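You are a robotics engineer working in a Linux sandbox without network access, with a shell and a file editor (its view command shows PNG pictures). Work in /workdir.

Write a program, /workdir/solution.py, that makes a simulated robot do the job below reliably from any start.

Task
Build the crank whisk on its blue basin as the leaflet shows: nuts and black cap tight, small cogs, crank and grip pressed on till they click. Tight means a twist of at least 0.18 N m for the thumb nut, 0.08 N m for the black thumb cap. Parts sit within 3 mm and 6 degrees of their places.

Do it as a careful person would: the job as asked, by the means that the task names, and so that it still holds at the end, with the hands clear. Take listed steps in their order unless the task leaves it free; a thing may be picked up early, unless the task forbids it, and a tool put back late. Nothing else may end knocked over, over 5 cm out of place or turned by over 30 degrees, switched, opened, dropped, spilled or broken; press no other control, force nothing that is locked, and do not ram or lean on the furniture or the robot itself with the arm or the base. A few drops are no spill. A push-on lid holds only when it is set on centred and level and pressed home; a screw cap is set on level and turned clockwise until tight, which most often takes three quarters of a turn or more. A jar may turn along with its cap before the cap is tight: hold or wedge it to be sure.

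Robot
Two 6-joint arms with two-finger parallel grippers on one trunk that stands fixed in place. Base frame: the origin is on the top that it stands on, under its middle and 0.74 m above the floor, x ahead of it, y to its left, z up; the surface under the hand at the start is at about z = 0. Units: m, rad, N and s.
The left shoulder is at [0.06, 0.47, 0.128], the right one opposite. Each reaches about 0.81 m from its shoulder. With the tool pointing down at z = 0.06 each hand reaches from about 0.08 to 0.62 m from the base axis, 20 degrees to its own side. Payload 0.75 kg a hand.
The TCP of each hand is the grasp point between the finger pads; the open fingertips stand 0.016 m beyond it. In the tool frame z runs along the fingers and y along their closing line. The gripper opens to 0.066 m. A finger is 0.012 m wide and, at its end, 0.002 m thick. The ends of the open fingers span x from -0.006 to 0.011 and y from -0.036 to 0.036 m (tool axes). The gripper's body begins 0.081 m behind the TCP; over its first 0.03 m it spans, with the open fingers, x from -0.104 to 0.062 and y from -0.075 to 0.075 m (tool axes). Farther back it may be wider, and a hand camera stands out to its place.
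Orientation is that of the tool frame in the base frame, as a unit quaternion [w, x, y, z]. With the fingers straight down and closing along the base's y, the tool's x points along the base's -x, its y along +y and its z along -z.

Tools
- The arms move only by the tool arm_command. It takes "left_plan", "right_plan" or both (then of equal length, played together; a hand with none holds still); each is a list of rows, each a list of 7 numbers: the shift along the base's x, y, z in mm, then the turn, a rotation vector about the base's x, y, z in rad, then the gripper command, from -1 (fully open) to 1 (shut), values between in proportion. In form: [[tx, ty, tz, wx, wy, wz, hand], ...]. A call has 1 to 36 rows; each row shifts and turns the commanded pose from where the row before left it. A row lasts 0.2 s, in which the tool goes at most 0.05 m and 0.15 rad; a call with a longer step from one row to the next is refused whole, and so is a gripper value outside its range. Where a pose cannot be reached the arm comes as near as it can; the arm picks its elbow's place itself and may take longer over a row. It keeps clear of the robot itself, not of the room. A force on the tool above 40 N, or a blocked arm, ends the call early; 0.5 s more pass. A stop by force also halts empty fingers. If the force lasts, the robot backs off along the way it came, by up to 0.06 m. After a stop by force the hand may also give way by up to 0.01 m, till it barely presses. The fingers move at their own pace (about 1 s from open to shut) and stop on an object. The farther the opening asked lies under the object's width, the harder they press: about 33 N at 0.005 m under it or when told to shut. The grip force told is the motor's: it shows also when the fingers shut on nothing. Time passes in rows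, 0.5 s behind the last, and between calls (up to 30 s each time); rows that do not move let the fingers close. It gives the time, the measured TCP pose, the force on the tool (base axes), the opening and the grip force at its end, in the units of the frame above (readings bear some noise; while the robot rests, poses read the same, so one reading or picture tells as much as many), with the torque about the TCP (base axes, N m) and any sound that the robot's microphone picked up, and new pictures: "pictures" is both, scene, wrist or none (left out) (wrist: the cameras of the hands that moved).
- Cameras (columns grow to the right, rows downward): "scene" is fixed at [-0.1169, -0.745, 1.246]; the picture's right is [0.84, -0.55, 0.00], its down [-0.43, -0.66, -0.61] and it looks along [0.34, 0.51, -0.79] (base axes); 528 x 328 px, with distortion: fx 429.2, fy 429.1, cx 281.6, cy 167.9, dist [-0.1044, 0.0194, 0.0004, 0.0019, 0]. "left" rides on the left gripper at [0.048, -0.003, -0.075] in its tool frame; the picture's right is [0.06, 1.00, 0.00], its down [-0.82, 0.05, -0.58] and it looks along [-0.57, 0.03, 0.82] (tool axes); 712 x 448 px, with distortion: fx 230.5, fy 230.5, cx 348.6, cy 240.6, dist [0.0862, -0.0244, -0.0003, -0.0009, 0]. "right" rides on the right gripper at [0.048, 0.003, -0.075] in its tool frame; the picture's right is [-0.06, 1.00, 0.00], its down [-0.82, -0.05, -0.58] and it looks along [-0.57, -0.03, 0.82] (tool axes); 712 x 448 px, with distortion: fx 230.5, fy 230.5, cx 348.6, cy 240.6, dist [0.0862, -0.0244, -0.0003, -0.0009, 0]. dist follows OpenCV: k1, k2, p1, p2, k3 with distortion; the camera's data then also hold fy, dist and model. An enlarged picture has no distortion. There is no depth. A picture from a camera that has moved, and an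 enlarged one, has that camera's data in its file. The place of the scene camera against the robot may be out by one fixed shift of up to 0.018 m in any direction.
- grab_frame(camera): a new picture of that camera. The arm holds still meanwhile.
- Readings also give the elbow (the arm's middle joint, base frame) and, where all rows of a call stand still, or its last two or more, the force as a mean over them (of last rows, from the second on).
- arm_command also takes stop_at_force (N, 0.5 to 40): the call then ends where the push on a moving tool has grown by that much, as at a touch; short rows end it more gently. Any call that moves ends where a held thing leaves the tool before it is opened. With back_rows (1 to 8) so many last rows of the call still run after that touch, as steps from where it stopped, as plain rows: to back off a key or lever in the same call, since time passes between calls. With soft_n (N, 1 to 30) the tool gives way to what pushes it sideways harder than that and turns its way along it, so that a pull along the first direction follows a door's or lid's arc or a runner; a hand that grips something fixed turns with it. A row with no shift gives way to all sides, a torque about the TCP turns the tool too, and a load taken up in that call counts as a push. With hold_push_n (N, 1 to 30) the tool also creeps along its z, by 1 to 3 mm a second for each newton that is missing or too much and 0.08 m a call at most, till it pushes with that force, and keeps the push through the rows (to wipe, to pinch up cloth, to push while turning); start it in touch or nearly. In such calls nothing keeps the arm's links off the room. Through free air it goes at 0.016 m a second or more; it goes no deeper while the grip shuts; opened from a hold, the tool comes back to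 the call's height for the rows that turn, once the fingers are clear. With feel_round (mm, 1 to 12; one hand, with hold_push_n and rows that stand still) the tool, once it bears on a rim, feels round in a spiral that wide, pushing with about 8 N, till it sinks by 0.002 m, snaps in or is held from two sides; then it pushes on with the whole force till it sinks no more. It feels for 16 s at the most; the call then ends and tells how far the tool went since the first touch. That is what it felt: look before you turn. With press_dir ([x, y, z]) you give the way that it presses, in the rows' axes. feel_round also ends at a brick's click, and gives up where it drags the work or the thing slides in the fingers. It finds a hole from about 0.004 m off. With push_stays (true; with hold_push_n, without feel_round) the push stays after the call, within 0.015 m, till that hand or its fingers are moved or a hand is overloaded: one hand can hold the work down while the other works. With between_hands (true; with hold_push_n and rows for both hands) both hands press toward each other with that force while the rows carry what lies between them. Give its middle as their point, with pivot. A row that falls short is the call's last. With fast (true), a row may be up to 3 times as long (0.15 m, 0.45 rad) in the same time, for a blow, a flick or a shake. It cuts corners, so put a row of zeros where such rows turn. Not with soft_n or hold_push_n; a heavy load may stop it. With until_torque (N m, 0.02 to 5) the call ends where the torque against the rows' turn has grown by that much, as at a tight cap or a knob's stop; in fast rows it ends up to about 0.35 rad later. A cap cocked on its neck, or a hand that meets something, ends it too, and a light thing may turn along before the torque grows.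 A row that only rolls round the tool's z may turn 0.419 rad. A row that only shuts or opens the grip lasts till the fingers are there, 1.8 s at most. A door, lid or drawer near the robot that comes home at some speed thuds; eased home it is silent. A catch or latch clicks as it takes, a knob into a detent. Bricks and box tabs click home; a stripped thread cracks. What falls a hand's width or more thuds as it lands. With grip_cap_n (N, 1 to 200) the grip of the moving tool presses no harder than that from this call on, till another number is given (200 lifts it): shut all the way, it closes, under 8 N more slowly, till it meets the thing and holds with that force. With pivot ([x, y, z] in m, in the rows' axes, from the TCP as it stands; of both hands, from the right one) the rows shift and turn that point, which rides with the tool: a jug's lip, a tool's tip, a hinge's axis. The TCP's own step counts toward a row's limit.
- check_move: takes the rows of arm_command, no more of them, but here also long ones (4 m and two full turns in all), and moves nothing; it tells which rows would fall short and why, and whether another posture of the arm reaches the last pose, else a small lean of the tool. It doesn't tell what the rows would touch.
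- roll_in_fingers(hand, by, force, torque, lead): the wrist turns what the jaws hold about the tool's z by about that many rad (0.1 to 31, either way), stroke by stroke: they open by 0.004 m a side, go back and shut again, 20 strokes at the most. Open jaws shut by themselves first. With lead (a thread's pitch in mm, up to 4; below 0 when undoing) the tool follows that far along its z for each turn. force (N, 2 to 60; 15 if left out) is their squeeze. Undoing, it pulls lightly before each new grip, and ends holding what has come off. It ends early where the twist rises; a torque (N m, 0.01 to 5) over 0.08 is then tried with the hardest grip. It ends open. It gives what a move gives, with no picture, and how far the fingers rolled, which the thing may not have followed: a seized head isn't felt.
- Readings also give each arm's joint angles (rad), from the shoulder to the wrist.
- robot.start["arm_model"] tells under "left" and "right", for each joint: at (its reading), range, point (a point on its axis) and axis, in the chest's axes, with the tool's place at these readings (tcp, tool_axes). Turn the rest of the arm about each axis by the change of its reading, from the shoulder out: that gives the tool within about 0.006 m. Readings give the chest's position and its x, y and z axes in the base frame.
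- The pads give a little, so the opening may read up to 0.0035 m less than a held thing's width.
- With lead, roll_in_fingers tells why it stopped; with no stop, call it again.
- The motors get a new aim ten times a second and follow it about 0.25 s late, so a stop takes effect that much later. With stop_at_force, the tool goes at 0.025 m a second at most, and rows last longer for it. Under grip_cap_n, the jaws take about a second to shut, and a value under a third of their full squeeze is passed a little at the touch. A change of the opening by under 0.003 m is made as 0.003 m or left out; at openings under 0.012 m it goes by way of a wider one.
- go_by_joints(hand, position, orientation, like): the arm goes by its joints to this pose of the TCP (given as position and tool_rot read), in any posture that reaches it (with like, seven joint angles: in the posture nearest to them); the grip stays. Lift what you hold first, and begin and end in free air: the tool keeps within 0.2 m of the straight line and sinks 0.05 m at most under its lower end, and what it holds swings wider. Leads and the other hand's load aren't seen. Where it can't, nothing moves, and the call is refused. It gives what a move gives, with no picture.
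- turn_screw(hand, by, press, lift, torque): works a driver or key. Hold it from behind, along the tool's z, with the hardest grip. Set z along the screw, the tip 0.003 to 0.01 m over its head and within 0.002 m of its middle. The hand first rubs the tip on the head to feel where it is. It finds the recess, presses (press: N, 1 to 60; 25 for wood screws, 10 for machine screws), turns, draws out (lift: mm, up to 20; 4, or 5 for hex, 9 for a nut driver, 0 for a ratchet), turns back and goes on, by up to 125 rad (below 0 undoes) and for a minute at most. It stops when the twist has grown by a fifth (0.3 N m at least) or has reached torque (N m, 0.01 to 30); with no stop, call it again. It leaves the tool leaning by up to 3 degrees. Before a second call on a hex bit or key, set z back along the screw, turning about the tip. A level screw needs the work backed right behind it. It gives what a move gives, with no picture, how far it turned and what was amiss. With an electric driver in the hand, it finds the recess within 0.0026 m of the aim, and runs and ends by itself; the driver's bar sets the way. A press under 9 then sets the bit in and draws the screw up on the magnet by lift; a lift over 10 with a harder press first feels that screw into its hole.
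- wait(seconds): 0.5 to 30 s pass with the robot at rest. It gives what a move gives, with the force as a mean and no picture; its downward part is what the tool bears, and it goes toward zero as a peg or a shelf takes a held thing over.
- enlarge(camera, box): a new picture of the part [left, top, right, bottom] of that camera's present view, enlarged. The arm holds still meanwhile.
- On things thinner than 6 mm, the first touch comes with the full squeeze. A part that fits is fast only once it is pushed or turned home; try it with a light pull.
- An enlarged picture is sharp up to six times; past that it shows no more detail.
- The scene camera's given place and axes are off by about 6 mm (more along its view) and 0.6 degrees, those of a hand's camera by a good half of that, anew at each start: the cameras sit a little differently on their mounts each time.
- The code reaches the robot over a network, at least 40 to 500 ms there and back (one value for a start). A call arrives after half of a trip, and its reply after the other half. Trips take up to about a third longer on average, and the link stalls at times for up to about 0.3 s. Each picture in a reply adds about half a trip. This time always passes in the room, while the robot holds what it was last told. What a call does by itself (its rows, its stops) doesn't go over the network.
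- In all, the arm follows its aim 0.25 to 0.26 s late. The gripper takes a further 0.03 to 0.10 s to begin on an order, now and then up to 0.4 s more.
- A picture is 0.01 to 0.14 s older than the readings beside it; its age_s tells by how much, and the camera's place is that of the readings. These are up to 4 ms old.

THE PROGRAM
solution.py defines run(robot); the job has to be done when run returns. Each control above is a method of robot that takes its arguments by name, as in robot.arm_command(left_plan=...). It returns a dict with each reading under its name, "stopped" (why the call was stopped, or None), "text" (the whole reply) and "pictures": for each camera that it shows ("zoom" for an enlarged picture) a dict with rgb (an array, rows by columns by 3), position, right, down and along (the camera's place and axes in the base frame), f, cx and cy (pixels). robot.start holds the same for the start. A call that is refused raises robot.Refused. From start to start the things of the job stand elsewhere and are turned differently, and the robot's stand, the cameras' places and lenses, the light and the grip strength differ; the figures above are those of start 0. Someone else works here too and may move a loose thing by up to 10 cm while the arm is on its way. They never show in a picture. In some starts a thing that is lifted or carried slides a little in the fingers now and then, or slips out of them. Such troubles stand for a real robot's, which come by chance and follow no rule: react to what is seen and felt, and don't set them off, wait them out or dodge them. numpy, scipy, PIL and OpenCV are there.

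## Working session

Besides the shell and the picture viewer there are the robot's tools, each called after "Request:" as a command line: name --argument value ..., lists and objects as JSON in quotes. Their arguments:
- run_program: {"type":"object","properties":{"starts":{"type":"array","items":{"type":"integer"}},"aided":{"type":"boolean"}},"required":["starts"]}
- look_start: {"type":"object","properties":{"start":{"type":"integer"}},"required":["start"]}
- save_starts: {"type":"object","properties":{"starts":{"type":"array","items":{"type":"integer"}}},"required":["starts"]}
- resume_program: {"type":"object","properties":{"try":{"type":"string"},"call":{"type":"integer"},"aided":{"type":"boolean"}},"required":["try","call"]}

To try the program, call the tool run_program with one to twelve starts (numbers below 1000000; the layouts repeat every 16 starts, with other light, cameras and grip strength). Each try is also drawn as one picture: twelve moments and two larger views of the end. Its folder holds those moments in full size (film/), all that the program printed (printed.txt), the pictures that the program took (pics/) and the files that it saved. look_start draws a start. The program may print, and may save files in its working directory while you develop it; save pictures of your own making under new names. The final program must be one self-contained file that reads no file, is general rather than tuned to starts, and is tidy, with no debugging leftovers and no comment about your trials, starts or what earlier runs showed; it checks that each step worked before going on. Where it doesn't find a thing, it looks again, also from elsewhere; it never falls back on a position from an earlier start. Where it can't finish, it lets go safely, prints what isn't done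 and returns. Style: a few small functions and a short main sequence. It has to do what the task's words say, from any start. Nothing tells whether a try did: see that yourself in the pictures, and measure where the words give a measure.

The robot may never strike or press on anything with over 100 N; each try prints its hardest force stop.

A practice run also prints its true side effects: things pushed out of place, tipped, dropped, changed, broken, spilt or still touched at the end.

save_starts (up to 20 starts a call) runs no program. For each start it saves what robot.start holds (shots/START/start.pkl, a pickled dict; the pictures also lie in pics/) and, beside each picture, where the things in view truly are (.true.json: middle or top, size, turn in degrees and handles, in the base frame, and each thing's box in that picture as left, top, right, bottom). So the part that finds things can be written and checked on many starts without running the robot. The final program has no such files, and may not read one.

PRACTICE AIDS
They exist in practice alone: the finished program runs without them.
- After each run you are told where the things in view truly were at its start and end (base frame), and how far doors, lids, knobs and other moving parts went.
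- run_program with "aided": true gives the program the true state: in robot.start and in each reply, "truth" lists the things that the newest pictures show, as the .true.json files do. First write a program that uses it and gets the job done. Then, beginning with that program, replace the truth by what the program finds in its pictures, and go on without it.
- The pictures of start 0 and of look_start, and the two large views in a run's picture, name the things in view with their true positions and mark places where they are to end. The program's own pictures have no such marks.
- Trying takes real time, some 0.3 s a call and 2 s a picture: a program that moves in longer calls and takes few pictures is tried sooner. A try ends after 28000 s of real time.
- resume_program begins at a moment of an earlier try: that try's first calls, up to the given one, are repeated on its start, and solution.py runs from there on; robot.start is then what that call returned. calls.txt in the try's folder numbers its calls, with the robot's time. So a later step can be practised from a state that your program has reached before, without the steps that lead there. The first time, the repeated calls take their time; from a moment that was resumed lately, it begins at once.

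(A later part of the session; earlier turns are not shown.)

Request:
run_program --starts '[2]' --aided true

```text
start 2: the program ran to its end; ended at 4 s after 1 calls; force stops 0; side effects: none; picture: runs/004_start2/film.png
truly, at the start (base frame, m): eared whisking basin middle [0.345, 0.05, 0.072], turned -90.0 degrees; whisk bridge middle [0.335, 0.35, 0.061], turned -90.0 degrees; wire beater middle [0.47, 0.219, 0.068], turned 6.0 degrees; wire beater middle [0.492, 0.338, 0.068], turned -115.0 degrees; splash guard middle [0.457, -0.175, 0.027], turned -90.0 degrees; splash guard middle [0.264, -0.215, 0.027], turned -65.0 degrees; drive cog middle [0.263, -0.429, 0.032], turned -6.0 degrees; cog housing middle [0.414, -0.33, 0.026], turned 58.0 degrees; small cog middle [0.326, -0.343, 0.022], turned 148.0 degrees; thumb nut middle [0.166, 0.249, 0.008], turned 165.0 degrees; small cog middle [0.218, 0.011, 0.022], turned -70.0 degrees; thumb nut middle [0.259, 0.438, 0.02], turned 59.0 degrees; crank arm middle [0.162, -0.112, 0.019], turned 88.0 degrees; black thumb cap middle [0.41, 0.389, 0.021], turned -67.0 degrees; crank grip middle [0.232, -0.365, 0.024], turned -82.0 degrees; whisk board middle [0.345, 0.05, 0.016], turned -90.0 degrees
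truly, at the end (base frame, m): eared whisking basin middle [0.345, 0.05, 0.072], turned -90.0 degrees; whisk bridge middle [0.335, 0.35, 0.061], turned -90.0 degrees; wire beater middle [0.47, 0.219, 0.068], turned 6.0 degrees; wire beater middle [0.492, 0.338, 0.068], turned -115.0 degrees; splash guard middle [0.457, -0.175, 0.027], turned -90.0 degrees; splash guard middle [0.264, -0.215, 0.027], turned -65.0 degrees; drive cog middle [0.263, -0.429, 0.032], turned -6.0 degrees; cog housing middle [0.414, -0.33, 0.026], turned 58.0 degrees; small cog middle [0.326, -0.343, 0.022], turned 148.0 degrees; thumb nut middle [0.166, 0.249, 0.008], turned 165.0 degrees; small cog middle [0.218, 0.011, 0.022], turned -70.0 degrees; thumb nut middle [0.259, 0.438, 0.02], turned 59.0 degrees; crank arm middle [0.162, -0.112, 0.019], turned 88.0 degrees; black thumb cap middle [0.41, 0.389, 0.021], turned -67.0 degrees; whisk board middle [0.345, 0.05, 0.016], turned -90.0 degrees; whisk leaflet middle [0.634, -0.26, 0.133], turned -90.0 degrees
aw': 58.0, 'tilt': 0, 'foot_top_z': [0.012, 0.04]}, {'name': 'small cog', 'centre': [0.326, -0.343, 0.022], 'size': [0.026, 0.026, 0.02], 'yaw': 148.0, 'tilt': 0, 'foot_top_z': [0.012, 0.032]}, {'name': 'thumb nut', 'centre': [0.166, 0.249, 0.008], 'size': [0.028, 0.028, 0.016], 'yaw': 165.0, 'tilt': 0, 'foot_top_z': [0.0, 0.016]}, {'name': 'small cog', 'centre': [0.218, 0.011, 0.022], 'size': [0.026, 0.026, 0.02], 'yaw': -70.0, 'tilt': 0, 'foot_top_z': [0.012, 0.032]}, {'name': 'thumb nut', 'centre': [0.259, 0.438, 0.02], 'size': [0.028, 0.028, 0.016], 'yaw': 59.0, 'tilt': 0, 'foot_top_z': [0.012, 0.028]}, {'name': 'crank arm', 'centre': [0.162, -0.112, 0.019], 'size': [0.078, 0.028, 0.03], 'yaw': 88.0, 'tilt': 27, 'foot_top_z': [-0.003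, 0.04]}, {'name': 'black thumb cap', 'centre': [0.41, 0.389, 0.021], 'size': [0.027, 0.027, 0.018], 'yaw': -67.0, 'tilt': 0, 'foot_top_z': [0.012, 0.03]}, {'name': 'crank grip', 'centre': [0.232, -0.365, 0.024], 'size': [0.027, 0.027, 0.036], 'yaw': -82.0, 'tilt': 85, 'foot_top_z': [0.007, 0.042]}, {'name': 'whisk board', 'centre': [0.345, 0.05, 0.016], 'size': [0.92, 0.33, 0.032], 'yaw': -90.0, 'tilt': 0, 'foot_top_z': [0.0, 0.032]}]
t: 3.1
left_position: [0.3121, 0.1685, 0.2535]
left_tool_rot: [-0.003, 0.0, 1.0, 0.003]
left_force: [0.6, -0.1, 0.4]
left_mean force: [0.2, 0.05, -0.41]
left_wrist_torque: [-0.11, -0.09, 0.01]
left_width: 0.0659
left_grasp_force: 0.1
left_joint angles: [0.874, 0.127, 0.0, 1.326, 0.0, 1.698, 0.874]
left_elbow: [0.1219, 0.396, 0.418]
right_position: [0.4209, -0.2175, 0.2652]
right_tool_rot: [0.234, -0.006, 0.972, -0.007]
right_force: [13.8, 13.3, 7.3]
right_mean force: [12.87, 13.76, 7.93]
right_wrist_torque: [-0.1, 0.34, -0.09]
right_width: 0.0659
right_grasp_force: 0.0
right_joint angles: [0.756, 0.04, 0.0, 1.471, -0.339, 1.297, 0.78]
right_elbow: [0.1121, -0.421, 0.4248]
right joints allow a turn about the tool's z of: [2.269, -3.84]
chest position: [-0.0002, 0.0001, 0.128]
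chest axes: [[1.0, 0.0, 0.0], [0.0, 1.0, 0.0], [0.0, 0.0, 1.0]]
dict_keys(['stopped', 'text', 't', 'left_position', 'left_tool_rot', 'left_force', 'left_mean force', 'left_wrist_torque', 'left_width', 'left_grasp_force', 'left_joint angles', 'left_elbow', 'right_position', 'right_tool_rot', 'right_force', 'right_mean force', 'right_wrist_torque', 'right_width', 'right_grasp_force', 'right_joint angles', 'right_elbow', "right joints allow a turn about the tool's z of", 'chest position', 'chest axes', 'truth', 'pictures'])
```

```bash
cd /workdir; head -c 1500 runs/004_start2/printed.txt; ls runs/004_start2/pics
```

```text
dict_keys(['stopped', 'text', 't', 'left_position', 'left_tool_rot', 'left_force', 'left_wrist_torque', 'left_width', 'left_grasp_force', 'left_joint angles', 'left_elbow', 'right_position', 'right_tool_rot', 'right_force', 'right_wrist_torque', 'right_width', 'right_grasp_force', 'right_joint angles', 'right_elbow', 'chest position', 'chest axes', 'truth', 'pictures', 'arm_model'])
[{'name': 'eared whisking basin', 'centre': [0.345, 0.05, 0.072], 'size': [0.226, 0.156, 0.12], 'yaw': -90.0, 'tilt': 0, 'foot_top_z': [0.012, 0.132]}, {'name': 'whisk bridge', 'centre': [0.335, 0.35, 0.061], 'size': [0.224, 0.056, 0.074], 'yaw': -90.0, 'tilt': 0, 'foot_top_z': [0.024, 0.098]}, {'name': 'wire beater', 'centre': [0.47, 0.219, 0.068], 'size': [0.056, 0.056, 0.112], 'yaw': 6.0, 'tilt': 0, 'foot_top_z': [0.012, 0.124]}, {'name': 'wire beater', 'centre': [0.492, 0.338, 0.068], 'size': [0.056, 0.056, 0.112], 'yaw': -115.0, 'tilt': 0, 'foot_top_z': [0.012, 0.124]}, {'name': 'splash000_left.json
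000_left.png
000_right.json
000_right.png
000_scene.json
000_scene.png
001_right.json
001_right.png
001_scene.json
001_scene.png
```

View /workdir/runs/004_start2/pics/001_right.png

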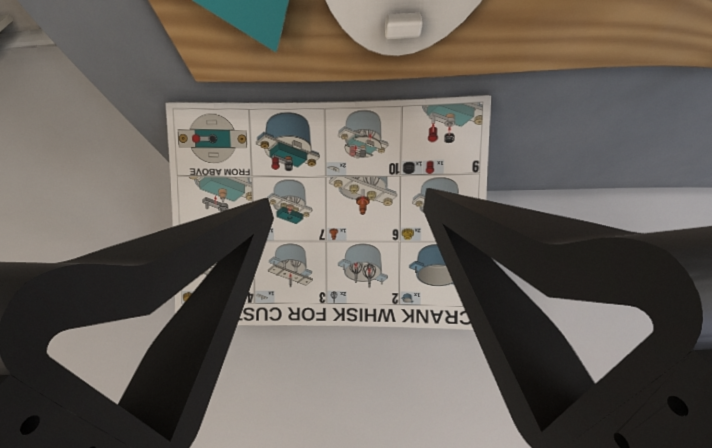

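```bash
cd /workdir; mkdir -p dev; cat > solution.py <<'EOF'
import numpy as np, time, os, sys
from PIL import Image
def run(robot):
    def z(b,name):
        r=robot.enlarge(camera='right',box=b)
        Image.fromarray(r['pictures']['zoom']['rgb'][::-1,::-1]).save(name+'.png')
    rows=[[0,0,0,0,-0.1,0,-1] for i in range(5)]+[[0,0,0,0,0,0,-1]]*2
    r=robot.arm_command(right_plan=rows,pictures='wrist')
    import cv2
    p=r['pictures']['right']
    k=0
    for y in (20,90,160):
      for x in (170,270,370):
        z([x,y,x+130,y+82],f'L{k}'); k+=1
EOF
```

```text
(no output)
```

Request:
resume_program --try "runs/004_start2" --call 1

```text
start 2: the program ran to its end; ended at 12 s after 10 calls; force stops 0; side effects: none; picture: runs/005_start2/film.png
truly, at the start (base frame, m): eared whisking basin middle [0.345, 0.05, 0.072], turned -90.0 degrees; whisk bridge middle [0.335, 0.35, 0.061], turned -90.0 degrees; wire beater middle [0.47, 0.219, 0.068], turned 6.0 degrees; wire beater middle [0.492, 0.338, 0.068], turned -115.0 degrees; splash guard middle [0.457, -0.175, 0.027], turned -90.0 degrees; splash guard middle [0.264, -0.215, 0.027], turned -65.0 degrees; drive cog middle [0.263, -0.429, 0.032], turned -6.0 degrees; cog housing middle [0.414, -0.33, 0.026], turned 58.0 degrees; small cog middle [0.326, -0.343, 0.022], turned 148.0 degrees; thumb nut middle [0.166, 0.249, 0.008], turned 165.0 degrees; small cog middle [0.218, 0.011, 0.022], turned -70.0 degrees; thumb nut middle [0.259, 0.438, 0.02], turned 59.0 degrees; crank arm middle [0.162, -0.112, 0.019], turned 88.0 degrees; black thumb cap middle [0.41, 0.389, 0.021], turned -67.0 degrees; crank grip middle [0.232, -0.365, 0.024], turned -82.0 degrees; whisk board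 middle [0.345, 0.05, 0.016], turned -90.0 degrees
truly, at the end (base frame, m): eared whisking basin middle [0.345, 0.05, 0.072], turned -90.0 degrees; whisk bridge middle [0.335, 0.35, 0.061], turned -90.0 degrees; wire beater middle [0.47, 0.219, 0.068], turned 6.0 degrees; wire beater middle [0.492, 0.338, 0.068], turned -115.0 degrees; splash guard middle [0.457, -0.175, 0.027], turned -90.0 degrees; splash guard middle [0.264, -0.215, 0.027], turned -65.0 degrees; drive cog middle [0.263, -0.429, 0.032], turned -6.0 degrees; cog housing middle [0.414, -0.33, 0.026], turned 58.0 degrees; thumb nut middle [0.166, 0.249, 0.008], turned 165.0 degrees; small cog middle [0.218, 0.011, 0.022], turned -70.0 degrees; thumb nut middle [0.259, 0.438, 0.02], turned 59.0 degrees; crank arm middle [0.162, -0.112, 0.019], turned 88.0 degrees; black thumb cap middle [0.41, 0.389, 0.021], turned -67.0 degrees; whisk board middle [0.345, 0.05, 0.016], turned -90.0 degrees; whisk leaflet middle [0.634, -0.26, 0.133], turned -90.0 degrees
```

```bash
cd /workdir; ls runs/005_start2 runs/005_start2/pics; python3 -c "
from PIL import Image
W=Image.new('RGB',(712*3,448*3))
for k in range(9): W.paste(Image.open(f'runs/005_start2/L{k}.png'),((2-k%3)*712,(2-k//3)*448))
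W.resize((1602,1008),Image.LANCZOS).save('/tmp/m.png')
"
```

```text
runs/005_start2:
L0.png
L1.png
L2.png
L3.png
L4.png
L5.png
L6.png
L7.png
L8.png
calls.txt
film
film.png
pics
printed.txt
solution.py

runs/005_start2/pics:
001_right.json
001_right.png
001_scene.json
001_scene.png
002_right.json
002_right.png
003_zoom.json
003_zoom.png
004_zoom.json
004_zoom.png
005_zoom.json
005_zoom.png
006_zoom.json
006_zoom.png
007_zoom.json
007_zoom.png
009_zoom.json
009_zoom.png
010_zoom.json
010_zoom.png
011_zoom.json
011_zoom.png
012_zoom.json
012_zoom.png
```

View /tmp/m.png

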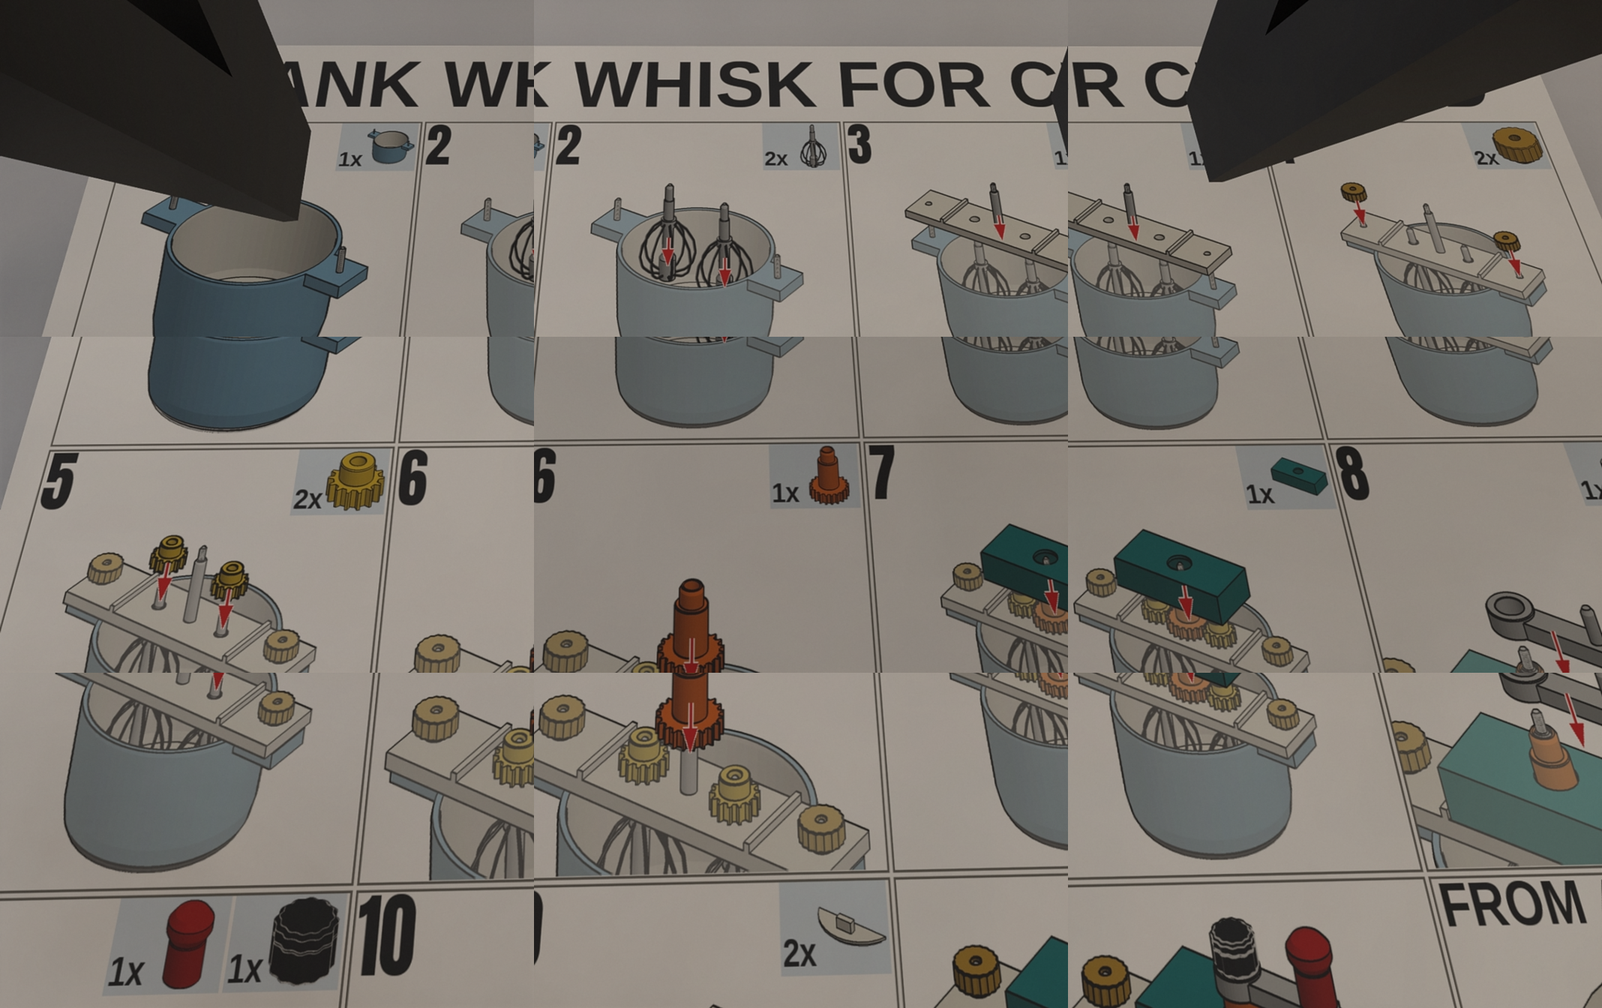

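```bash
cd /workdir; cat > solution.py <<'EOF'
import numpy as np, time, os, sys, pickle
def run(robot):
    log=[]
    def go(rows,**k):
        t=time.time()
        r=robot.arm_command(left_plan=[list(map(float,x)) for x in rows],**k)
        print(np.round(np.sum(rows,0)[:6],3).tolist(),'t',r['t'],'real %.2f'%(time.time()-t),r['left_position'],r['left_tool_rot'],r['left_joint angles'],r['left_force'],r['stopped'])
    Z=[0,0,0,0,0,0,-1]
    s=robot.start; print(s['left_position'],s['left_joint angles'])
    go([Z]);go([Z])
    for i in range(8): go([[1,0,0,0,0,0,-1]])
    for i in range(12): go([[-1,0,0,0,0,0,-1]])
    go([[4,0,0,0,0,0,-1]])
    for i in range(6): go([[0,0,-2,0,0,0,-1]])
    for i in range(10): go([[0,0,2,0,0,0,-1]])
    go([Z]*30)
    go([[0,10,0,0,0,0,-1]]*10)
    go([Z]*3)
    go([[0,-10,0,0,0,0,-1]]*10)
    go([Z]*3)
    print(robot.check_move(left_plan=[[0,-300,0,0,0,0,-1]])['text'])
EOF
```

```text
(no output)
```

Request:
run_program --starts '[0]'

```text
start 0: the program ran to its end; ended at 46 s after 45 calls; force stops 0; side effects: none; picture: runs/006_start0/film.png
truly, at the start (base frame, m): eared whisking basin middle [0.345, 0.0, 0.072], turned -90.0 degrees; whisk bridge middle [0.335, 0.3, 0.061], turned -90.0 degrees; wire beater middle [0.504, 0.146, 0.068], turned 80.0 degrees; wire beater middle [0.473, 0.341, 0.068], turned 51.0 degrees; splash guard middle [0.457, -0.225, 0.027], turned -90.0 degrees; splash guard middle [0.198, -0.125, 0.027], turned -83.0 degrees; drive cog middle [0.384, -0.298, 0.038], turned -108.0 degrees; cog housing middle [0.459, -0.434, 0.026], turned 110.0 degrees; small cog middle [0.204, -0.021, 0.022], turned -89.0 degrees; thumb nut middle [0.267, 0.169, 0.02], turned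 -70.0 degrees; small cog middle [0.47, -0.334, 0.022], turned 143.0 degrees; thumb nut middle [0.215, 0.165, 0.02], turned -175.0 degrees; crank arm middle [0.223, -0.302, 0.027], turned 152.0 degrees; black thumb cap middle [0.236, 0.236, 0.021], turned -98.0 degrees; crank grip middle [0.309, -0.412, 0.025], turned 77.0 degrees; whisk board middle [0.345, 0.0, 0.016], turned -90.0 degrees
truly, at the end (base frame, m): eared whisking basin middle [0.345, 0.0, 0.072], turned -90.0 degrees; whisk bridge middle [0.335, 0.3, 0.061], turned -90.0 degrees; wire beater middle [0.504, 0.146, 0.068], turned 80.0 degrees; wire beater middle [0.473, 0.341, 0.068], turned 51.0 degrees; splash guard middle [0.457, -0.225, 0.027], turned -90.0 degrees; splash guard middle [0.198, -0.125, 0.027], turned -83.0 degrees; drive cog middle [0.384, -0.298, 0.038], turned -108.0 degrees; cog housing middle [0.459, -0.434, 0.026], turned 110.0 degrees; small cog middle [0.204, -0.021, 0.022], turned -89.0 degrees; thumb nut middle [0.267, 0.169, 0.02], turned -70.0 degrees; small cog middle [0.47, -0.334, 0.022], turned 143.0 degrees; thumb nut middle [0.215, 0.165, 0.02], turned -175.0 degrees; crank arm middle [0.223, -0.302, 0.027], turned 152.0 degrees; black thumb cap middle [0.236, 0.236, 0.021], turned -98.0 degrees; crank grip middle [0.309, -0.412, 0.025], turned 77.0 degrees; whisk board middle [0.345, 0.0, 0.016], turned -90.0 degrees
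, 9.5] None
[0, 0, 2, 0, 0, 0] t 24.2 real 0.67 [0.2616, 0.1253, 0.2822] [-0.005, 0.0, 1.0, 0.011] [1.042, 0.18, 0.0, 1.157, 0.0, 1.829, 1.042] [2.2, -4.0, -1.5] None
[0, 0, 2, 0, 0, 0] t 25.0 real 0.68 [0.2611, 0.1267, 0.2845] [-0.007, 0.0, 1.0, 0.012] [1.042, 0.18, 0.0, 1.15, 0.0, 1.84, 1.04] [-3.7, 4.0, -9.5] None
[0, 0, 2, 0, 0, 0] t 25.8 real 0.67 [0.2609, 0.1269, 0.2856] [-0.007, 0.0, 1.0, 0.012] [1.042, 0.18, 0.0, 1.147, 0.0, 1.845, 1.04] [-3.1, 3.1, -9.4] None
[0, 0, 2, 0, 0, 0] t 26.6 real 0.71 [0.2606, 0.1273, 0.2898] [-0.005, 0.0, 1.0, 0.01] [1.042, 0.18, 0.0, 1.133, 0.0, 1.854, 1.04] [-4.2, 5.6, -10.0] None
[0, 0, 2, 0, 0, 0] t 27.4 real 0.62 [0.2604, 0.1276, 0.294] [-0.005, 0.0, 1.0, 0.01] [1.042, 0.18, 0.0, 1.119, 0.0, 1.866, 1.04] [-4.0, 7.8, -11.1] None
[0, 0, 2, 0, 0, 0] t 28.2 real 0.63 [0.2607, 0.1277, 0.2971] [-0.004, 0.0, 1.0, 0.007] [1.042, 0.18, 0.0, 1.107, 0.0, 1.873, 1.04] [-6.2, 9.1, -11.9] None
[0, 0, 2, 0, 0, 0] t 29.0 real 0.82 [0.2604, 0.128, 0.2994] [-0.004, 0.0, 1.0, 0.007] [1.042, 0.18, 0.0, 1.1, 0.0, 1.878, 1.04] [-5.8, 10.1, -11.1] None
[0, 0, 2, 0, 0, 0] t 29.8 real 0.65 [0.2603, 0.1281, 0.3037] [-0.002, 0.0, 1.0, 0.003] [1.042, 0.18, 0.0, 1.084, 0.0, 1.887, 1.04] [-7.3, 14.8, -12.7] None
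[0, 0, 2, 0, 0, 0] t 30.6 real 0.71 [0.2596, 0.1289, 0.3047] [-0.003, 0.0, 1.0, 0.005] [1.042, 0.18, 0.0, 1.08, 0.0, 1.894, 1.04] [-7.5, 12.2, -12.4] None
[0, 0, 2, 0, 0, 0] t 31.4 real 0.72 [0.2597, 0.1292, 0.3074] [-0.002, 0.0, 1.0, 0.004] [1.042, 0.18, 0.0, 1.07, 0.0, 1.901, 1.04] [-8.7, 13.3, -13.2] None
[0, 0, 0, 0, 0, 0] t 38.0 real 5.17 [0.2603, 0.1289, 0.3083] [-0.001, 0.0, 1.0, 0.003] [1.04, 0.182, 0.0, 1.066, 0.0, 1.902, 1.04] [-3.8, 7.7, -5.9] None
[0, 100, 0, 0, 0, 0] t 40.6 real 2.32 [0.262, 0.225, 0.3048] [-0.007, 0.0, 1.0, 0.009] [0.881, -0.094, 0.0, 1.421, 0.0, 1.838, 0.881] [8.6, -12.1, 9.9] None
[0, 0, 0, 0, 0, 0] t 41.8 real 0.97 [0.262, 0.2253, 0.3047] [-0.007, 0.0, 1.0, 0.009] [0.881, -0.094, 0.0, 1.422, 0.0, 1.838, 0.88] [7.6, -10.7, 8.1] None
[0, -100, 0, 0, 0, 0] t 44.4 real 2.04 [0.2603, 0.131, 0.3096] [-0.001, 0.0, 1.0, 0.003] [1.037, 0.175, 0.0, 1.07, 0.0, 1.902, 1.035] [-8.8, 15.2, -13.0] None
[0, 0, 0, 0, 0, 0] t 45.6 real 1.10 [0.2602, 0.1302, 0.31] [-0.001, 0.0, 1.0, 0.002] [1.038, 0.176, 0.0, 1.065, 0.0, 1.904, 1.037] [-7.1, 14.7, -11.6] None
left hand would fall short: row 1 (row 1: joint 5 at its end (1 is at the shoulder); short by 0.218 m and 0.0 rad; no clear posture reaches the last pose from here)
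```

```bash
cd /workdir; cat runs/006*/printed.txt | cut -c1-200
```

```text
[0.2611, 0.1281, 0.2994] [1.04, 0.178, 0.0, 1.101, 0.0, 1.874, 1.038]
[0, 0, 0, 0, 0, 0] t 0.8 real 0.70 [0.2611, 0.1281, 0.2994] [-0.003, 0.0, 1.0, 0.005] [1.04, 0.178, 0.0, 1.101, 0.0, 1.874, 1.038] [-0.9, 0.9, -1.5] None
[0, 0, 0, 0, 0, 0] t 1.6 real 0.69 [0.2612, 0.1281, 0.2994] [-0.003, 0.0, 1.0, 0.005] [1.04, 0.178, 0.0, 1.101, 0.0, 1.874, 1.038] [-0.8, 0.1, -0.7] None
[1, 0, 0, 0, 0, 0] t 2.4 real 0.68 [0.2612, 0.1281, 0.2994] [-0.003, 0.0, 1.0, 0.005] [1.04, 0.178, 0.0, 1.101, 0.0, 1.874, 1.038] [-1.0, 1.6, -0.9] None
[1, 0, 0, 0, 0, 0] t 3.2 real 0.67 [0.2616, 0.1285, 0.2996] [-0.003, 0.0, 1.0, 0.005] [1.038, 0.178, 0.0, 1.101, 0.0, 1.874, 1.037] [-4.1, 3.9, -4.1] None
[1, 0, 0, 0, 0, 0] t 4.0 real 0.68 [0.2624, 0.1289, 0.2997] [-0.003, 0.0, 1.0, 0.005] [1.035, 0.178, 0.0, 1.1, 0.0, 1.874, 1.035] [-4.3, 4.3, -4.0] None
[1, 0, 0, 0, 0, 0] t 4.8 real 0.70 [0.2632, 0.1294, 0.2997] [-0.003, 0.0, 1.0, 0.004] [1.033, 0.178, 0.0, 1.1, 0.0, 1.874, 1.031] [-4.5, 5.3, -3.5] None
[1, 0, 0, 0, 0, 0] t 5.6 real 0.67 [0.2636, 0.1295, 0.2998] [-0.003, 0.0, 1.0, 0.004] [1.031, 0.178, 0.0, 1.1, 0.0, 1.874, 1.031] [-6.7, 9.8, -8.0] None
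[1, 0, 0, 0, 0, 0] t 6.4 real 0.82 [0.2654, 0.1301, 0.3018] [-0.001, 0.0, 1.0, 0.002] [1.028, 0.178, 0.0, 1.093, 0.0, 1.876, 1.026] [-9.2, 14.0, -11.9] None
[1, 0, 0, 0, 0, 0] t 7.2 real 0.67 [0.2655, 0.13, 0.3019] [-0.001, 0.0, 1.0, 0.002] [1.028, 0.178, 0.0, 1.093, 0.0, 1.876, 1.026] [-9.4, 13.5, -11.5] None
[1, 0, 0, 0, 0, 0] t 8.0 real 0.66 [0.2666, 0.1294, 0.3018] [-0.001, 0.0, 1.0, 0.002] [1.026, 0.182, 0.0, 1.087, 0.0, 1.878, 1.025] [-10.4, 13.8, -13.4] None
[-1, 0, 0, 0, 0, 0] t 8.8 real 0.72 [0.2664, 0.1298, 0.3021] [-0.001, 0.0, 1.0, 0.002] [1.026, 0.182, 0.0, 1.086, 0.0, 1.881, 1.025] [-9.2, 14.0, -13.1] None
[-1, 0, 0, 0, 0, 0] t 9.6 real 0.69 [0.2665, 0.1297, 0.3022] [-0.001, 0.0, 1.0, 0.002] [1.026, 0.182, 0.0, 1.086, 0.0, 1.881, 1.025] [0.7, 0.2, 0.9] None
[-1, 0, 0, 0, 0, 0] t 10.5 real 0.68 [0.2664, 0.1297, 0.3021] [-0.001, 0.0, 1.0, 0.002] [1.026, 0.182, 0.0, 1.086, 0.0, 1.881, 1.025] [-0.2, 0.9, 0.4] None
[-1, 0, 0, 0, 0, 0] t 11.3 real 0.63 [0.2661, 0.1295, 0.3021] [-0.002, 0.0, 1.0, 0.003] [1.028, 0.182, 0.0, 1.086, 0.0, 1.881, 1.026] [2.6, -2.2, 4.2] None
[-1, 0, 0, 0, 0, 0] t 12.1 real 0.77 [0.2656, 0.1292, 0.302] [-0.002, 0.0, 1.0, 0.003] [1.03, 0.182, 0.0, 1.086, 0.0, 1.881, 1.028] [3.6, -2.5, 5.1] None
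[-1, 0, 0, 0, 0, 0] t 12.9 real 0.61 [0.2648, 0.1284, 0.3015] [-0.001, 0.0, 1.0, 0.003] [1.03, 0.182, 0.0, 1.087, 0.0, 1.878, 1.028] [4.6, -6.6, 9.8] None
[-1, 0, 0, 0, 0, 0] t 13.7 real 0.65 [0.2641, 0.1285, 0.3003] [-0.002, 0.0, 1.0, 0.004] [1.031, 0.182, 0.0, 1.091, 0.0, 1.878, 1.031] [5.3, -6.2, 7.6] None
[-1, 0, 0, 0, 0, 0] t 14.5 real 0.71 [0.2638, 0.1286, 0.2992] [-0.003, 0.0, 1.0, 0.005] [1.033, 0.182, 0.0, 1.094, 0.0, 1.876, 1.031] [6.4, -8.6, 9.3] None
[-1, 0, 0, 0, 0, 0] t 15.3 real 0.68 [0.2625, 0.1279, 0.2982] [-0.003, 0.0, 1.0, 0.007] [1.037, 0.182, 0.0, 1.1, 0.0, 1.876, 1.035] [7.2, -10.9, 9.9] None
[-1, 0, 0, 0, 0, 0] t 16.1 real 0.70 [0.261, 0.1271, 0.2975] [-0.003, 0.0, 1.0, 0.007] [1.04, 0.182, 0.0, 1.101, 0.0, 1.874, 1.038] [8.5, -11.1, 10.7] None
[-1, 0, 0, 0, 0, 0] t 16.9 real 0.66 [0.2605, 0.1269, 0.2974] [-0.003, 0.0, 1.0, 0.007] [1.042, 0.182, 0.0, 1.101, 0.0, 1.874, 1.04] [7.0, -11.2, 10.2] None
[-1, 0, 0, 0, 0, 0] t 17.7 real 0.75 [0.2594, 0.1269, 0.2959] [-0.004, 0.0, 1.0, 0.01] [1.044, 0.182, 0.0, 1.107, 0.0, 1.874, 1.044] [7.7, -12.2, 10.5] None
[4, 0, 0, 0, 0, 0] t 18.5 real 0.62 [0.259, 0.1266, 0.2959] [-0.004, 0.0, 1.0, 0.009] [1.045, 0.182, 0.0, 1.108, 0.0, 1.873, 1.044] [1.9, -5.3, 4.2] None
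[0, 0, -2, 0, 0, 0] t 19.3 real 0.68 [0.2596, 0.126, 0.296] [-0.004, 0.0, 1.0, 0.007] [1.045, 0.182, 0.0, 1.108, 0.0, 1.868, 1.044] [4.6, -11.3, 9.5] None
[0, 0, -2, 0, 0, 0] t 20.1 real 0.75 [0.2599, 0.1257, 0.2932] [-0.004, 0.0, 1.0, 0.008] [1.045, 0.182, 0.0, 1.117, 0.0, 1.861, 1.044] [6.2, -11.9, 9.5] None
[0, 0, -2, 0, 0, 0] t 20.9 real 0.69 [0.2605, 0.1259, 0.2911] [-0.004, 0.0, 1.0, 0.009] [1.044, 0.182, 0.0, 1.126, 0.0, 1.855, 1.042] [6.8, -13.0, 9.6] None
[0, 0, -2, 0, 0, 0] t 21.8 real 0.77 [0.261, 0.1257, 0.2887] [-0.004, 0.0, 1.0, 0.009] [1.042, 0.182, 0.0, 1.134, 0.0, 1.847, 1.042] [6.1, -14.0, 10.3] None
[0, 0, -2, 0, 0, 0] t 22.6 real 0.65 [0.2616, 0.1252, 0.2866] [-0.004, 0.0, 1.0, 0.009] [1.042, 0.18, 0.0, 1.141, 0.0, 1.84, 1.042] [6.0, -11.8, 9.6] None
[0, 0, -2, 0, 0, 0] t 23.4 real 0.83 [0.2616, 0.1253, 0.2823] [-0.005, 0.0, 1.0, 0.011] [1.042, 0.18, 0.0, 1.157, 0.0, 1.829, 1.042] [7.8, -13.4, 9.5] None
[0, 0, 2, 0, 0, 0] t 24.2 real 0.67 [0.2616, 0.1253, 0.2822] [-0.005, 0.0, 1.0, 0.011] [1.042, 0.18, 0.0, 1.157, 0.0, 1.829, 1.042] [2.2, -4.0, -1.5] None
[0, 0, 2, 0, 0, 0] t 25.0 real 0.68 [0.2611, 0.1267, 0.2845] [-0.007, 0.0, 1.0, 0.012] [1.042, 0.18, 0.0, 1.15, 0.0, 1.84, 1.04] [-3.7, 4.0, -9.5] None
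[0, 0, 2, 0, 0, 0] t 25.8 real 0.67 [0.2609, 0.1269, 0.2856] [-0.007, 0.0, 1.0, 0.012] [1.042, 0.18, 0.0, 1.147, 0.0, 1.845, 1.04] [-3.1, 3.1, -9.4] None
[0, 0, 2, 0, 0, 0] t 26.6 real 0.71 [0.2606, 0.1273, 0.2898] [-0.005, 0.0, 1.0, 0.01] [1.042, 0.18, 0.0, 1.133, 0.0, 1.854, 1.04] [-4.2, 5.6, -10.0] None
[0, 0, 2, 0, 0, 0] t 27.4 real 0.62 [0.2604, 0.1276, 0.294] [-0.005, 0.0, 1.0, 0.01] [1.042, 0.18, 0.0, 1.119, 0.0, 1.866, 1.04] [-4.0, 7.8, -11.1] None
[0, 0, 2, 0, 0, 0] t 28.2 real 0.63 [0.2607, 0.1277, 0.2971] [-0.004, 0.0, 1.0, 0.007] [1.042, 0.18, 0.0, 1.107, 0.0, 1.873, 1.04] [-6.2, 9.1, -11.9] None
[0, 0, 2, 0, 0, 0] t 29.0 real 0.82 [0.2604, 0.128, 0.2994] [-0.004, 0.0, 1.0, 0.007] [1.042, 0.18, 0.0, 1.1, 0.0, 1.878, 1.04] [-5.8, 10.1, -11.1] None
[0, 0, 2, 0, 0, 0] t 29.8 real 0.65 [0.2603, 0.1281, 0.3037] [-0.002, 0.0, 1.0, 0.003] [1.042, 0.18, 0.0, 1.084, 0.0, 1.887, 1.04] [-7.3, 14.8, -12.7] None
[0, 0, 2, 0, 0, 0] t 30.6 real 0.71 [0.2596, 0.1289, 0.3047] [-0.003, 0.0, 1.0, 0.005] [1.042, 0.18, 0.0, 1.08, 0.0, 1.894, 1.04] [-7.5, 12.2, -12.4] None
[0, 0, 2, 0, 0, 0] t 31.4 real 0.72 [0.2597, 0.1292, 0.3074] [-0.002, 0.0, 1.0, 0.004] [1.042, 0.18, 0.0, 1.07, 0.0, 1.901, 1.04] [-8.7, 13.3, -13.2] None
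[0, 0, 0, 0, 0, 0] t 38.0 real 5.17 [0.2603, 0.1289, 0.3083] [-0.001, 0.0, 1.0, 0.003] [1.04, 0.182, 0.0, 1.066, 0.0, 1.902, 1.04] [-3.8, 7.7, -5.9] None
[0, 100, 0, 0, 0, 0] t 40.6 real 2.32 [0.262, 0.225, 0.3048] [-0.007, 0.0, 1.0, 0.009] [0.881, -0.094, 0.0, 1.421, 0.0, 1.838, 0.881] [8.6, -12.1, 9.9] None
[0, 0, 0, 0, 0, 0] t 41.8 real 0.97 [0.262, 0.2253, 0.3047] [-0.007, 0.0, 1.0, 0.009] [0.881, -0.094, 0.0, 1.422, 0.0, 1.838, 0.88] [7.6, -10.7, 8.1] None
[0, -100, 0, 0, 0, 0] t 44.4 real 2.04 [0.2603, 0.131, 0.3096] [-0.001, 0.0, 1.0, 0.003] [1.037, 0.175, 0.0, 1.07, 0.0, 1.902, 1.035] [-8.8, 15.2, -13.0] None
[0, 0, 0, 0, 0, 0] t 45.6 real 1.10 [0.2602, 0.1302, 0.31] [-0.001, 0.0, 1.0, 0.002] [1.038, 0.176, 0.0, 1.065, 0.0, 1.904, 1.037] [-7.1, 14.7, -11.6] None
left hand would fall short: row 1 (row 1: joint 5 at its end (1 is at the shoulder); short by 0.218 m and 0.0 rad; no clear posture reaches the last pose from here)
```

```bash
cd /workdir
cat > dev/lib.py <<'EOF'
import numpy as np, pickle, time, cv2
from scipy.spatial.transform import Rotation as Rot
from PIL import Image
SH={'left':np.array([.06,.47,.128]),'right':np.array([.06,-.47,.128])}
def qR(q): return Rot.from_quat([q[1],q[2],q[3],q[0]]).as_matrix()
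def rv(v): return Rot.from_rotvec(v).as_matrix()
DOWN=np.diag([-1.,1,-1])
def tool(head,lean=0,roll=0):
    return rv([0,0,head])@rv([0,-lean,0])@DOWN@rv([0,0,roll])
def proj(pic,P):
    R=np.array([pic['right'],pic['down'],pic['along']])
    X=(np.atleast_2d(P)-pic['position'])@R.T
    x=X[:,:2]/X[:,2:]
    if 'dist' in pic:
        k=pic['dist']; r2=(x**2).sum(1,keepdims=True); x=x*(1+k[0]*r2+k[1]*r2**2)
    return x*pic['f']+[pic['cx'],pic['cy']]
class Arm:
    def __init__(s,robot,side):
        s.r=robot;s.side=side;s.last=robot.start
        s.p=np.array(robot.start[side+'_position']);s.R=qR(robot.start[side+'_tool_rot']);s.g=-1
    def pos(s): return np.array(s.last[s.side+'_position'])
    def rot(s): return qR(s.last[s.side+'_tool_rot'])
    def move(s,p=None,R=None,g=None,step=.04,n=None,**k):
        p=s.p if p is None else np.array(p,float);R=s.R if R is None else R
        if g is not None:s.g=g
        w=Rot.from_matrix(R@s.R.T).as_rotvec();d=p-s.p
        n=n or max(1,int(np.ceil(max(np.linalg.norm(d)/step,np.linalg.norm(w)/.14))))
        rows=[[*map(float,d/n*1000),*map(float,w/n),float(s.g)]]*n
        s.last=s.r.arm_command(**{s.side+'_plan':rows},**k)
        s.p,s.R=p,R
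        if s.last['stopped']:
            print('stopped',s.last['stopped']); s.p,s.R=s.pos(),s.rot()
        return s.last
    def rows(s,rows,**k):
        s.last=s.r.arm_command(**{s.side+'_plan':[list(map(float,x)) for x in rows]},**k)
        return s.last
    def head(s,P): return np.arctan2(P[1]-SH[s.side][1],P[0]-SH[s.side][0])
    def grab(s): return s.r.grab_frame(camera=s.side)['pictures'][s.side]
def zoom(robot,cam,c,w):
    W,H=(528,328) if cam=='scene' else (712,448)
    h=w*H/W
    x=min(max(c[0]-w/2,0),W-w);y=min(max(c[1]-h/2,0),H-h)
    return robot.enlarge(camera=cam,box=[int(x),int(y),int(x+w),int(y+h)])['pictures']['zoom']
EOF
cat > solution.py <<'EOF'
import sys; sys.path.insert(0,'/workdir/dev')
from lib import *
def run(robot):
    t0=time.time()
    A={s:Arm(robot,s) for s in ('left','right')}
    T=robot.start['truth']
    out=[]
    A['right'].move([.3,-.35,.25]);A['left'].move([.3,.35,.25])
    for k,t in enumerate(T):
        if t['name'] in('whisk board','whisk leaflet'): continue
        c=np.array(t['centre']); a=A['left' if c[1]>-0.06 else 'right']
        if 'basin' not in t['name'] and len(T) and robot.start['left_position'][0]!=0.2611 and t['tilt']==0: continue
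        size=max(t['size'])
        for lean,al in ((0,.05),(.6,.3)):
            h=a.head(c); R=tool(h,lean)
            if 'basin' in t['name'] and lean==0: R=tool(h,.15); al=0
            d=.125+size*.55
            dirn=R@np.array([-np.sin(al),0,np.cos(al)])
            p=c-dirn*d-R@np.array([.048,0,-.075])
            if np.linalg.norm((p-R[:,2]*.2-SH[a.side])[:2])<.12: continue
            if np.linalg.norm(p[:2]-a.p[:2])>.1: a.move([*a.p[:2],max(a.p[2],.18)]); a.move([*p[:2],max(p[2],.18)],R)
            r=a.move(p,R,pictures='wrist'); pic=r['pictures'][a.side]
            w=max(119,(size+.03)/d*230*1.59*(.75 if size>.1 else 1))
            z=zoom(robot,a.side,proj(pic,c)[0],min(w,700))
            out.append((t,lean,pic,z,{k:v for k,v in r.items() if k not in('pictures','text','truth')}))
            Image.fromarray(z['rgb']).save(f"g{k}_{t['name'].split()[-1]}_{lean}.png")
        a.move([*a.p[:2],max(a.p[2],.18)])
    pickle.dump(out,open('geo.pkl','wb'))
    print('real',t0,time.time())
EOF
```

```text
(no output)
```

Request:
run_program --starts '[0,14]' --aided true

```text
start 0: the program ran to its end; ended at 113 s after 109 calls; force stops 0; side effects: none; picture: runs/007_start0/film.png
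truly, at the start (base frame, m): eared whisking basin middle [0.345, 0.0, 0.072], turned -90.0 degrees; whisk bridge middle [0.335, 0.3, 0.061], turned -90.0 degrees; wire beater middle [0.504, 0.146, 0.068], turned 80.0 degrees; wire beater middle [0.473, 0.341, 0.068], turned 51.0 degrees; splash guard middle [0.457, -0.225, 0.027], turned -90.0 degrees; splash guard middle [0.198, -0.125, 0.027], turned -83.0 degrees; drive cog middle [0.384, -0.298, 0.038], turned -108.0 degrees; cog housing middle [0.459, -0.434, 0.026], turned 110.0 degrees; small cog middle [0.204, -0.021, 0.022], turned -89.0 degrees; thumb nut middle [0.267, 0.169, 0.02], turned -70.0 degrees; small cog middle [0.47, -0.334, 0.022], turned 143.0 degrees; thumb nut middle [0.215, 0.165, 0.02], turned -175.0 degrees; crank arm middle [0.223, -0.302, 0.027], turned 152.0 degrees; black thumb cap middle [0.236, 0.236, 0.021], turned -98.0 degrees; crank grip middle [0.309, -0.412, 0.025], turned 77.0 degrees; whisk board middle [0.345, 0.0, 0.016], turned -90.0 degrees
truly, at the end (base frame, m): eared whisking basin middle [0.345, 0.0, 0.072], turned -90.0 degrees; whisk bridge middle [0.335, 0.3, 0.061], turned -90.0 degrees; wire beater middle [0.504, 0.146, 0.068], turned 80.0 degrees; wire beater middle [0.473, 0.341, 0.068], turned 51.0 degrees; splash guard middle [0.457, -0.225, 0.027], turned -90.0 degrees; splash guard middle [0.198, -0.125, 0.027], turned -83.0 degrees; drive cog middle [0.384, -0.298, 0.038], turned -108.0 degrees; cog housing middle [0.459, -0.434, 0.026], turned 110.0 degrees; small cog middle [0.204, -0.021, 0.022], turned -89.0 degrees; thumb nut middle [0.267, 0.169, 0.02], turned -70.0 degrees; small cog middle [0.47, -0.334, 0.022], turned 143.0 degrees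; thumb nut middle [0.215, 0.165, 0.02], turned -175.0 degrees; crank arm middle [0.223, -0.302, 0.027], turned 152.0 degrees; black thumb cap middle [0.236, 0.236, 0.021], turned -98.0 degrees; crank grip middle [0.309, -0.412, 0.025], turned 77.0 degrees; whisk leaflet middle [0.632, -0.227, 0.133], turned -90.0 degrees
real 1798690284.0610852 1798690412.7130566

start 14: the program ran to its end; ended at 56 s after 44 calls; force stops 0; side effects: none; picture: runs/007_start14/film.png
truly, at the start (base frame, m): eared whisking basin middle [0.344, -0.004, 0.072], turned -90.0 degrees; whisk bridge middle [0.333, 0.296, 0.061], turned -90.0 degrees; wire beater middle [0.611, 0.027, 0.022], turned 92.0 degrees; wire beater middle [0.422, 0.273, 0.068], turned 87.0 degrees; splash guard middle [0.456, -0.229, 0.027], turned -90.0 degrees; splash guard middle [0.366, -0.229, 0.027], turned -90.0 degrees; drive cog middle [0.183, -0.098, 0.038], turned 104.0 degrees; cog housing middle [0.444, -0.417, 0.026], turned -76.0 degrees; small cog middle [0.151, 0.149, 0.012], turned -73.0 degrees; thumb nut middle [0.163, 0.337, 0.013], turned 77.0 degrees; small cog middle [0.216, -0.482, 0.013], turned 0.0 degrees; thumb nut middle [0.186, 0.213, 0.02], turned -126.0 degrees; crank arm middle [0.218, -0.341, 0.027], turned -137.0 degrees; black thumb cap middle [0.265, 0.137, 0.021], turned 172.0 degrees; crank grip middle [0.339, -0.362, 0.024], turned 142.0 degrees; whisk board middle [0.344, -0.004, 0.016], turned -90.0 degrees
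truly, at the end (base frame, m): eared whisking basin middle [0.344, -0.004, 0.072], turned -90.0 degrees; whisk bridge middle [0.333, 0.296, 0.061], turned -90.0 degrees; wire beater middle [0.611, 0.027, 0.022], turned 92.0 degrees; wire beater middle [0.422, 0.273, 0.068], turned 87.0 degrees; splash guard middle [0.456, -0.229, 0.027], turned -90.0 degrees; splash guard middle [0.366, -0.229, 0.027], turned -90.0 degrees; drive cog middle [0.183, -0.098, 0.038], turned 104.0 degrees; cog housing middle [0.444, -0.417, 0.026], turned -76.0 degrees; small cog middle [0.151, 0.149, 0.012], turned -73.0 degrees; thumb nut middle [0.163, 0.337, 0.013], turned 77.0 degrees; small cog middle [0.216, -0.482, 0.013], turned 0.0 degrees; thumb nut middle [0.186, 0.213, 0.02], turned -126.0 degrees; crank arm middle [0.218, -0.341, 0.027], turned -137.0 degrees; black thumb cap middle [0.265, 0.137, 0.021], turned 172.0 degrees; crank grip middle [0.339, -0.362, 0.024], turned 142.0 degrees; whisk leaflet middle [0.627, -0.267, 0.133], turned -89.0 degrees
real 1798690285.3670902 1798690343.4591768
```

```bash
cd /workdir; cat > dev/mont.py <<'EOF'
import sys,glob
from PIL import Image,ImageDraw
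def mont(fs,cols=3,w=534,out='/tmp/m.png',flip=True,label=True):
    ims=[Image.open(f).convert('RGB') if isinstance(f,str) else Image.fromarray(f) for f in fs]
    h=int(w*ims[0].height/ims[0].width)
    W=Image.new('RGB',(w*cols,h*((len(ims)+cols-1)//cols)))
    for i,im in enumerate(ims):
        if flip: im=im.rotate(180)
        im=im.resize((w,h),Image.LANCZOS)
        if label: ImageDraw.Draw(im).text((3,3),fs[i].split('/')[-1] if isinstance(fs[i],str) else str(i),fill=(255,255,0))
        W.paste(im,((i%cols)*w,(i//cols)*h))
    W.save(out)
if __name__=='__main__':
    mont(sys.argv[4:],int(sys.argv[1]),int(sys.argv[2]),flip=sys.argv[3]=='1')
EOF
ls runs/007_start0/g*png runs/007_start14/g*png | tr '\n' ' '; cd runs/007_start0; python3 ../../dev/mont.py 2 712 1 g0_* g1_* g2_*
```

```text
runs/007_start0/g0_basin_0.6.png runs/007_start0/g0_basin_0.png runs/007_start0/g10_cog_0.6.png runs/007_start0/g10_cog_0.png runs/007_start0/g11_nut_0.6.png runs/007_start0/g11_nut_0.png runs/007_start0/g12_arm_0.png runs/007_start0/g13_cap_0.6.png runs/007_start0/g13_cap_0.png runs/007_start0/g14_grip_0.png runs/007_start0/g1_bridge_0.png runs/007_start0/g2_beater_0.6.png runs/007_start0/g2_beater_0.png runs/007_start0/g3_beater_0.6.png runs/007_start0/g3_beater_0.png runs/007_start0/g4_guard_0.6.png runs/007_start0/g4_guard_0.png runs/007_start0/g5_guard_0.6.png runs/007_start0/g5_guard_0.png runs/007_start0/g6_cog_0.6.png runs/007_start0/g6_cog_0.png runs/007_start0/g7_housing_0.6.png runs/007_start0/g7_housing_0.png runs/007_start0/g8_cog_0.6.png runs/007_start0/g8_cog_0.png runs/007_start0/g9_nut_0.6.png runs/007_start0/g9_nut_0.png runs/007_start14/g0_basin_0.6.png runs/007_start14/g0_basin_0.png runs/007_start14/g10_cog_0.png runs/007_start14/g14_grip_0.6.png runs/007_start14/g14_grip_0.png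 runs/007_start14/g2_beater_0.6.png runs/007_start14/g2_beater_0.png runs/007_start14/g8_cog_0.6.png runs/007_start14/g8_cog_0.png runs/007_start14/g9_nut_0.png 
```

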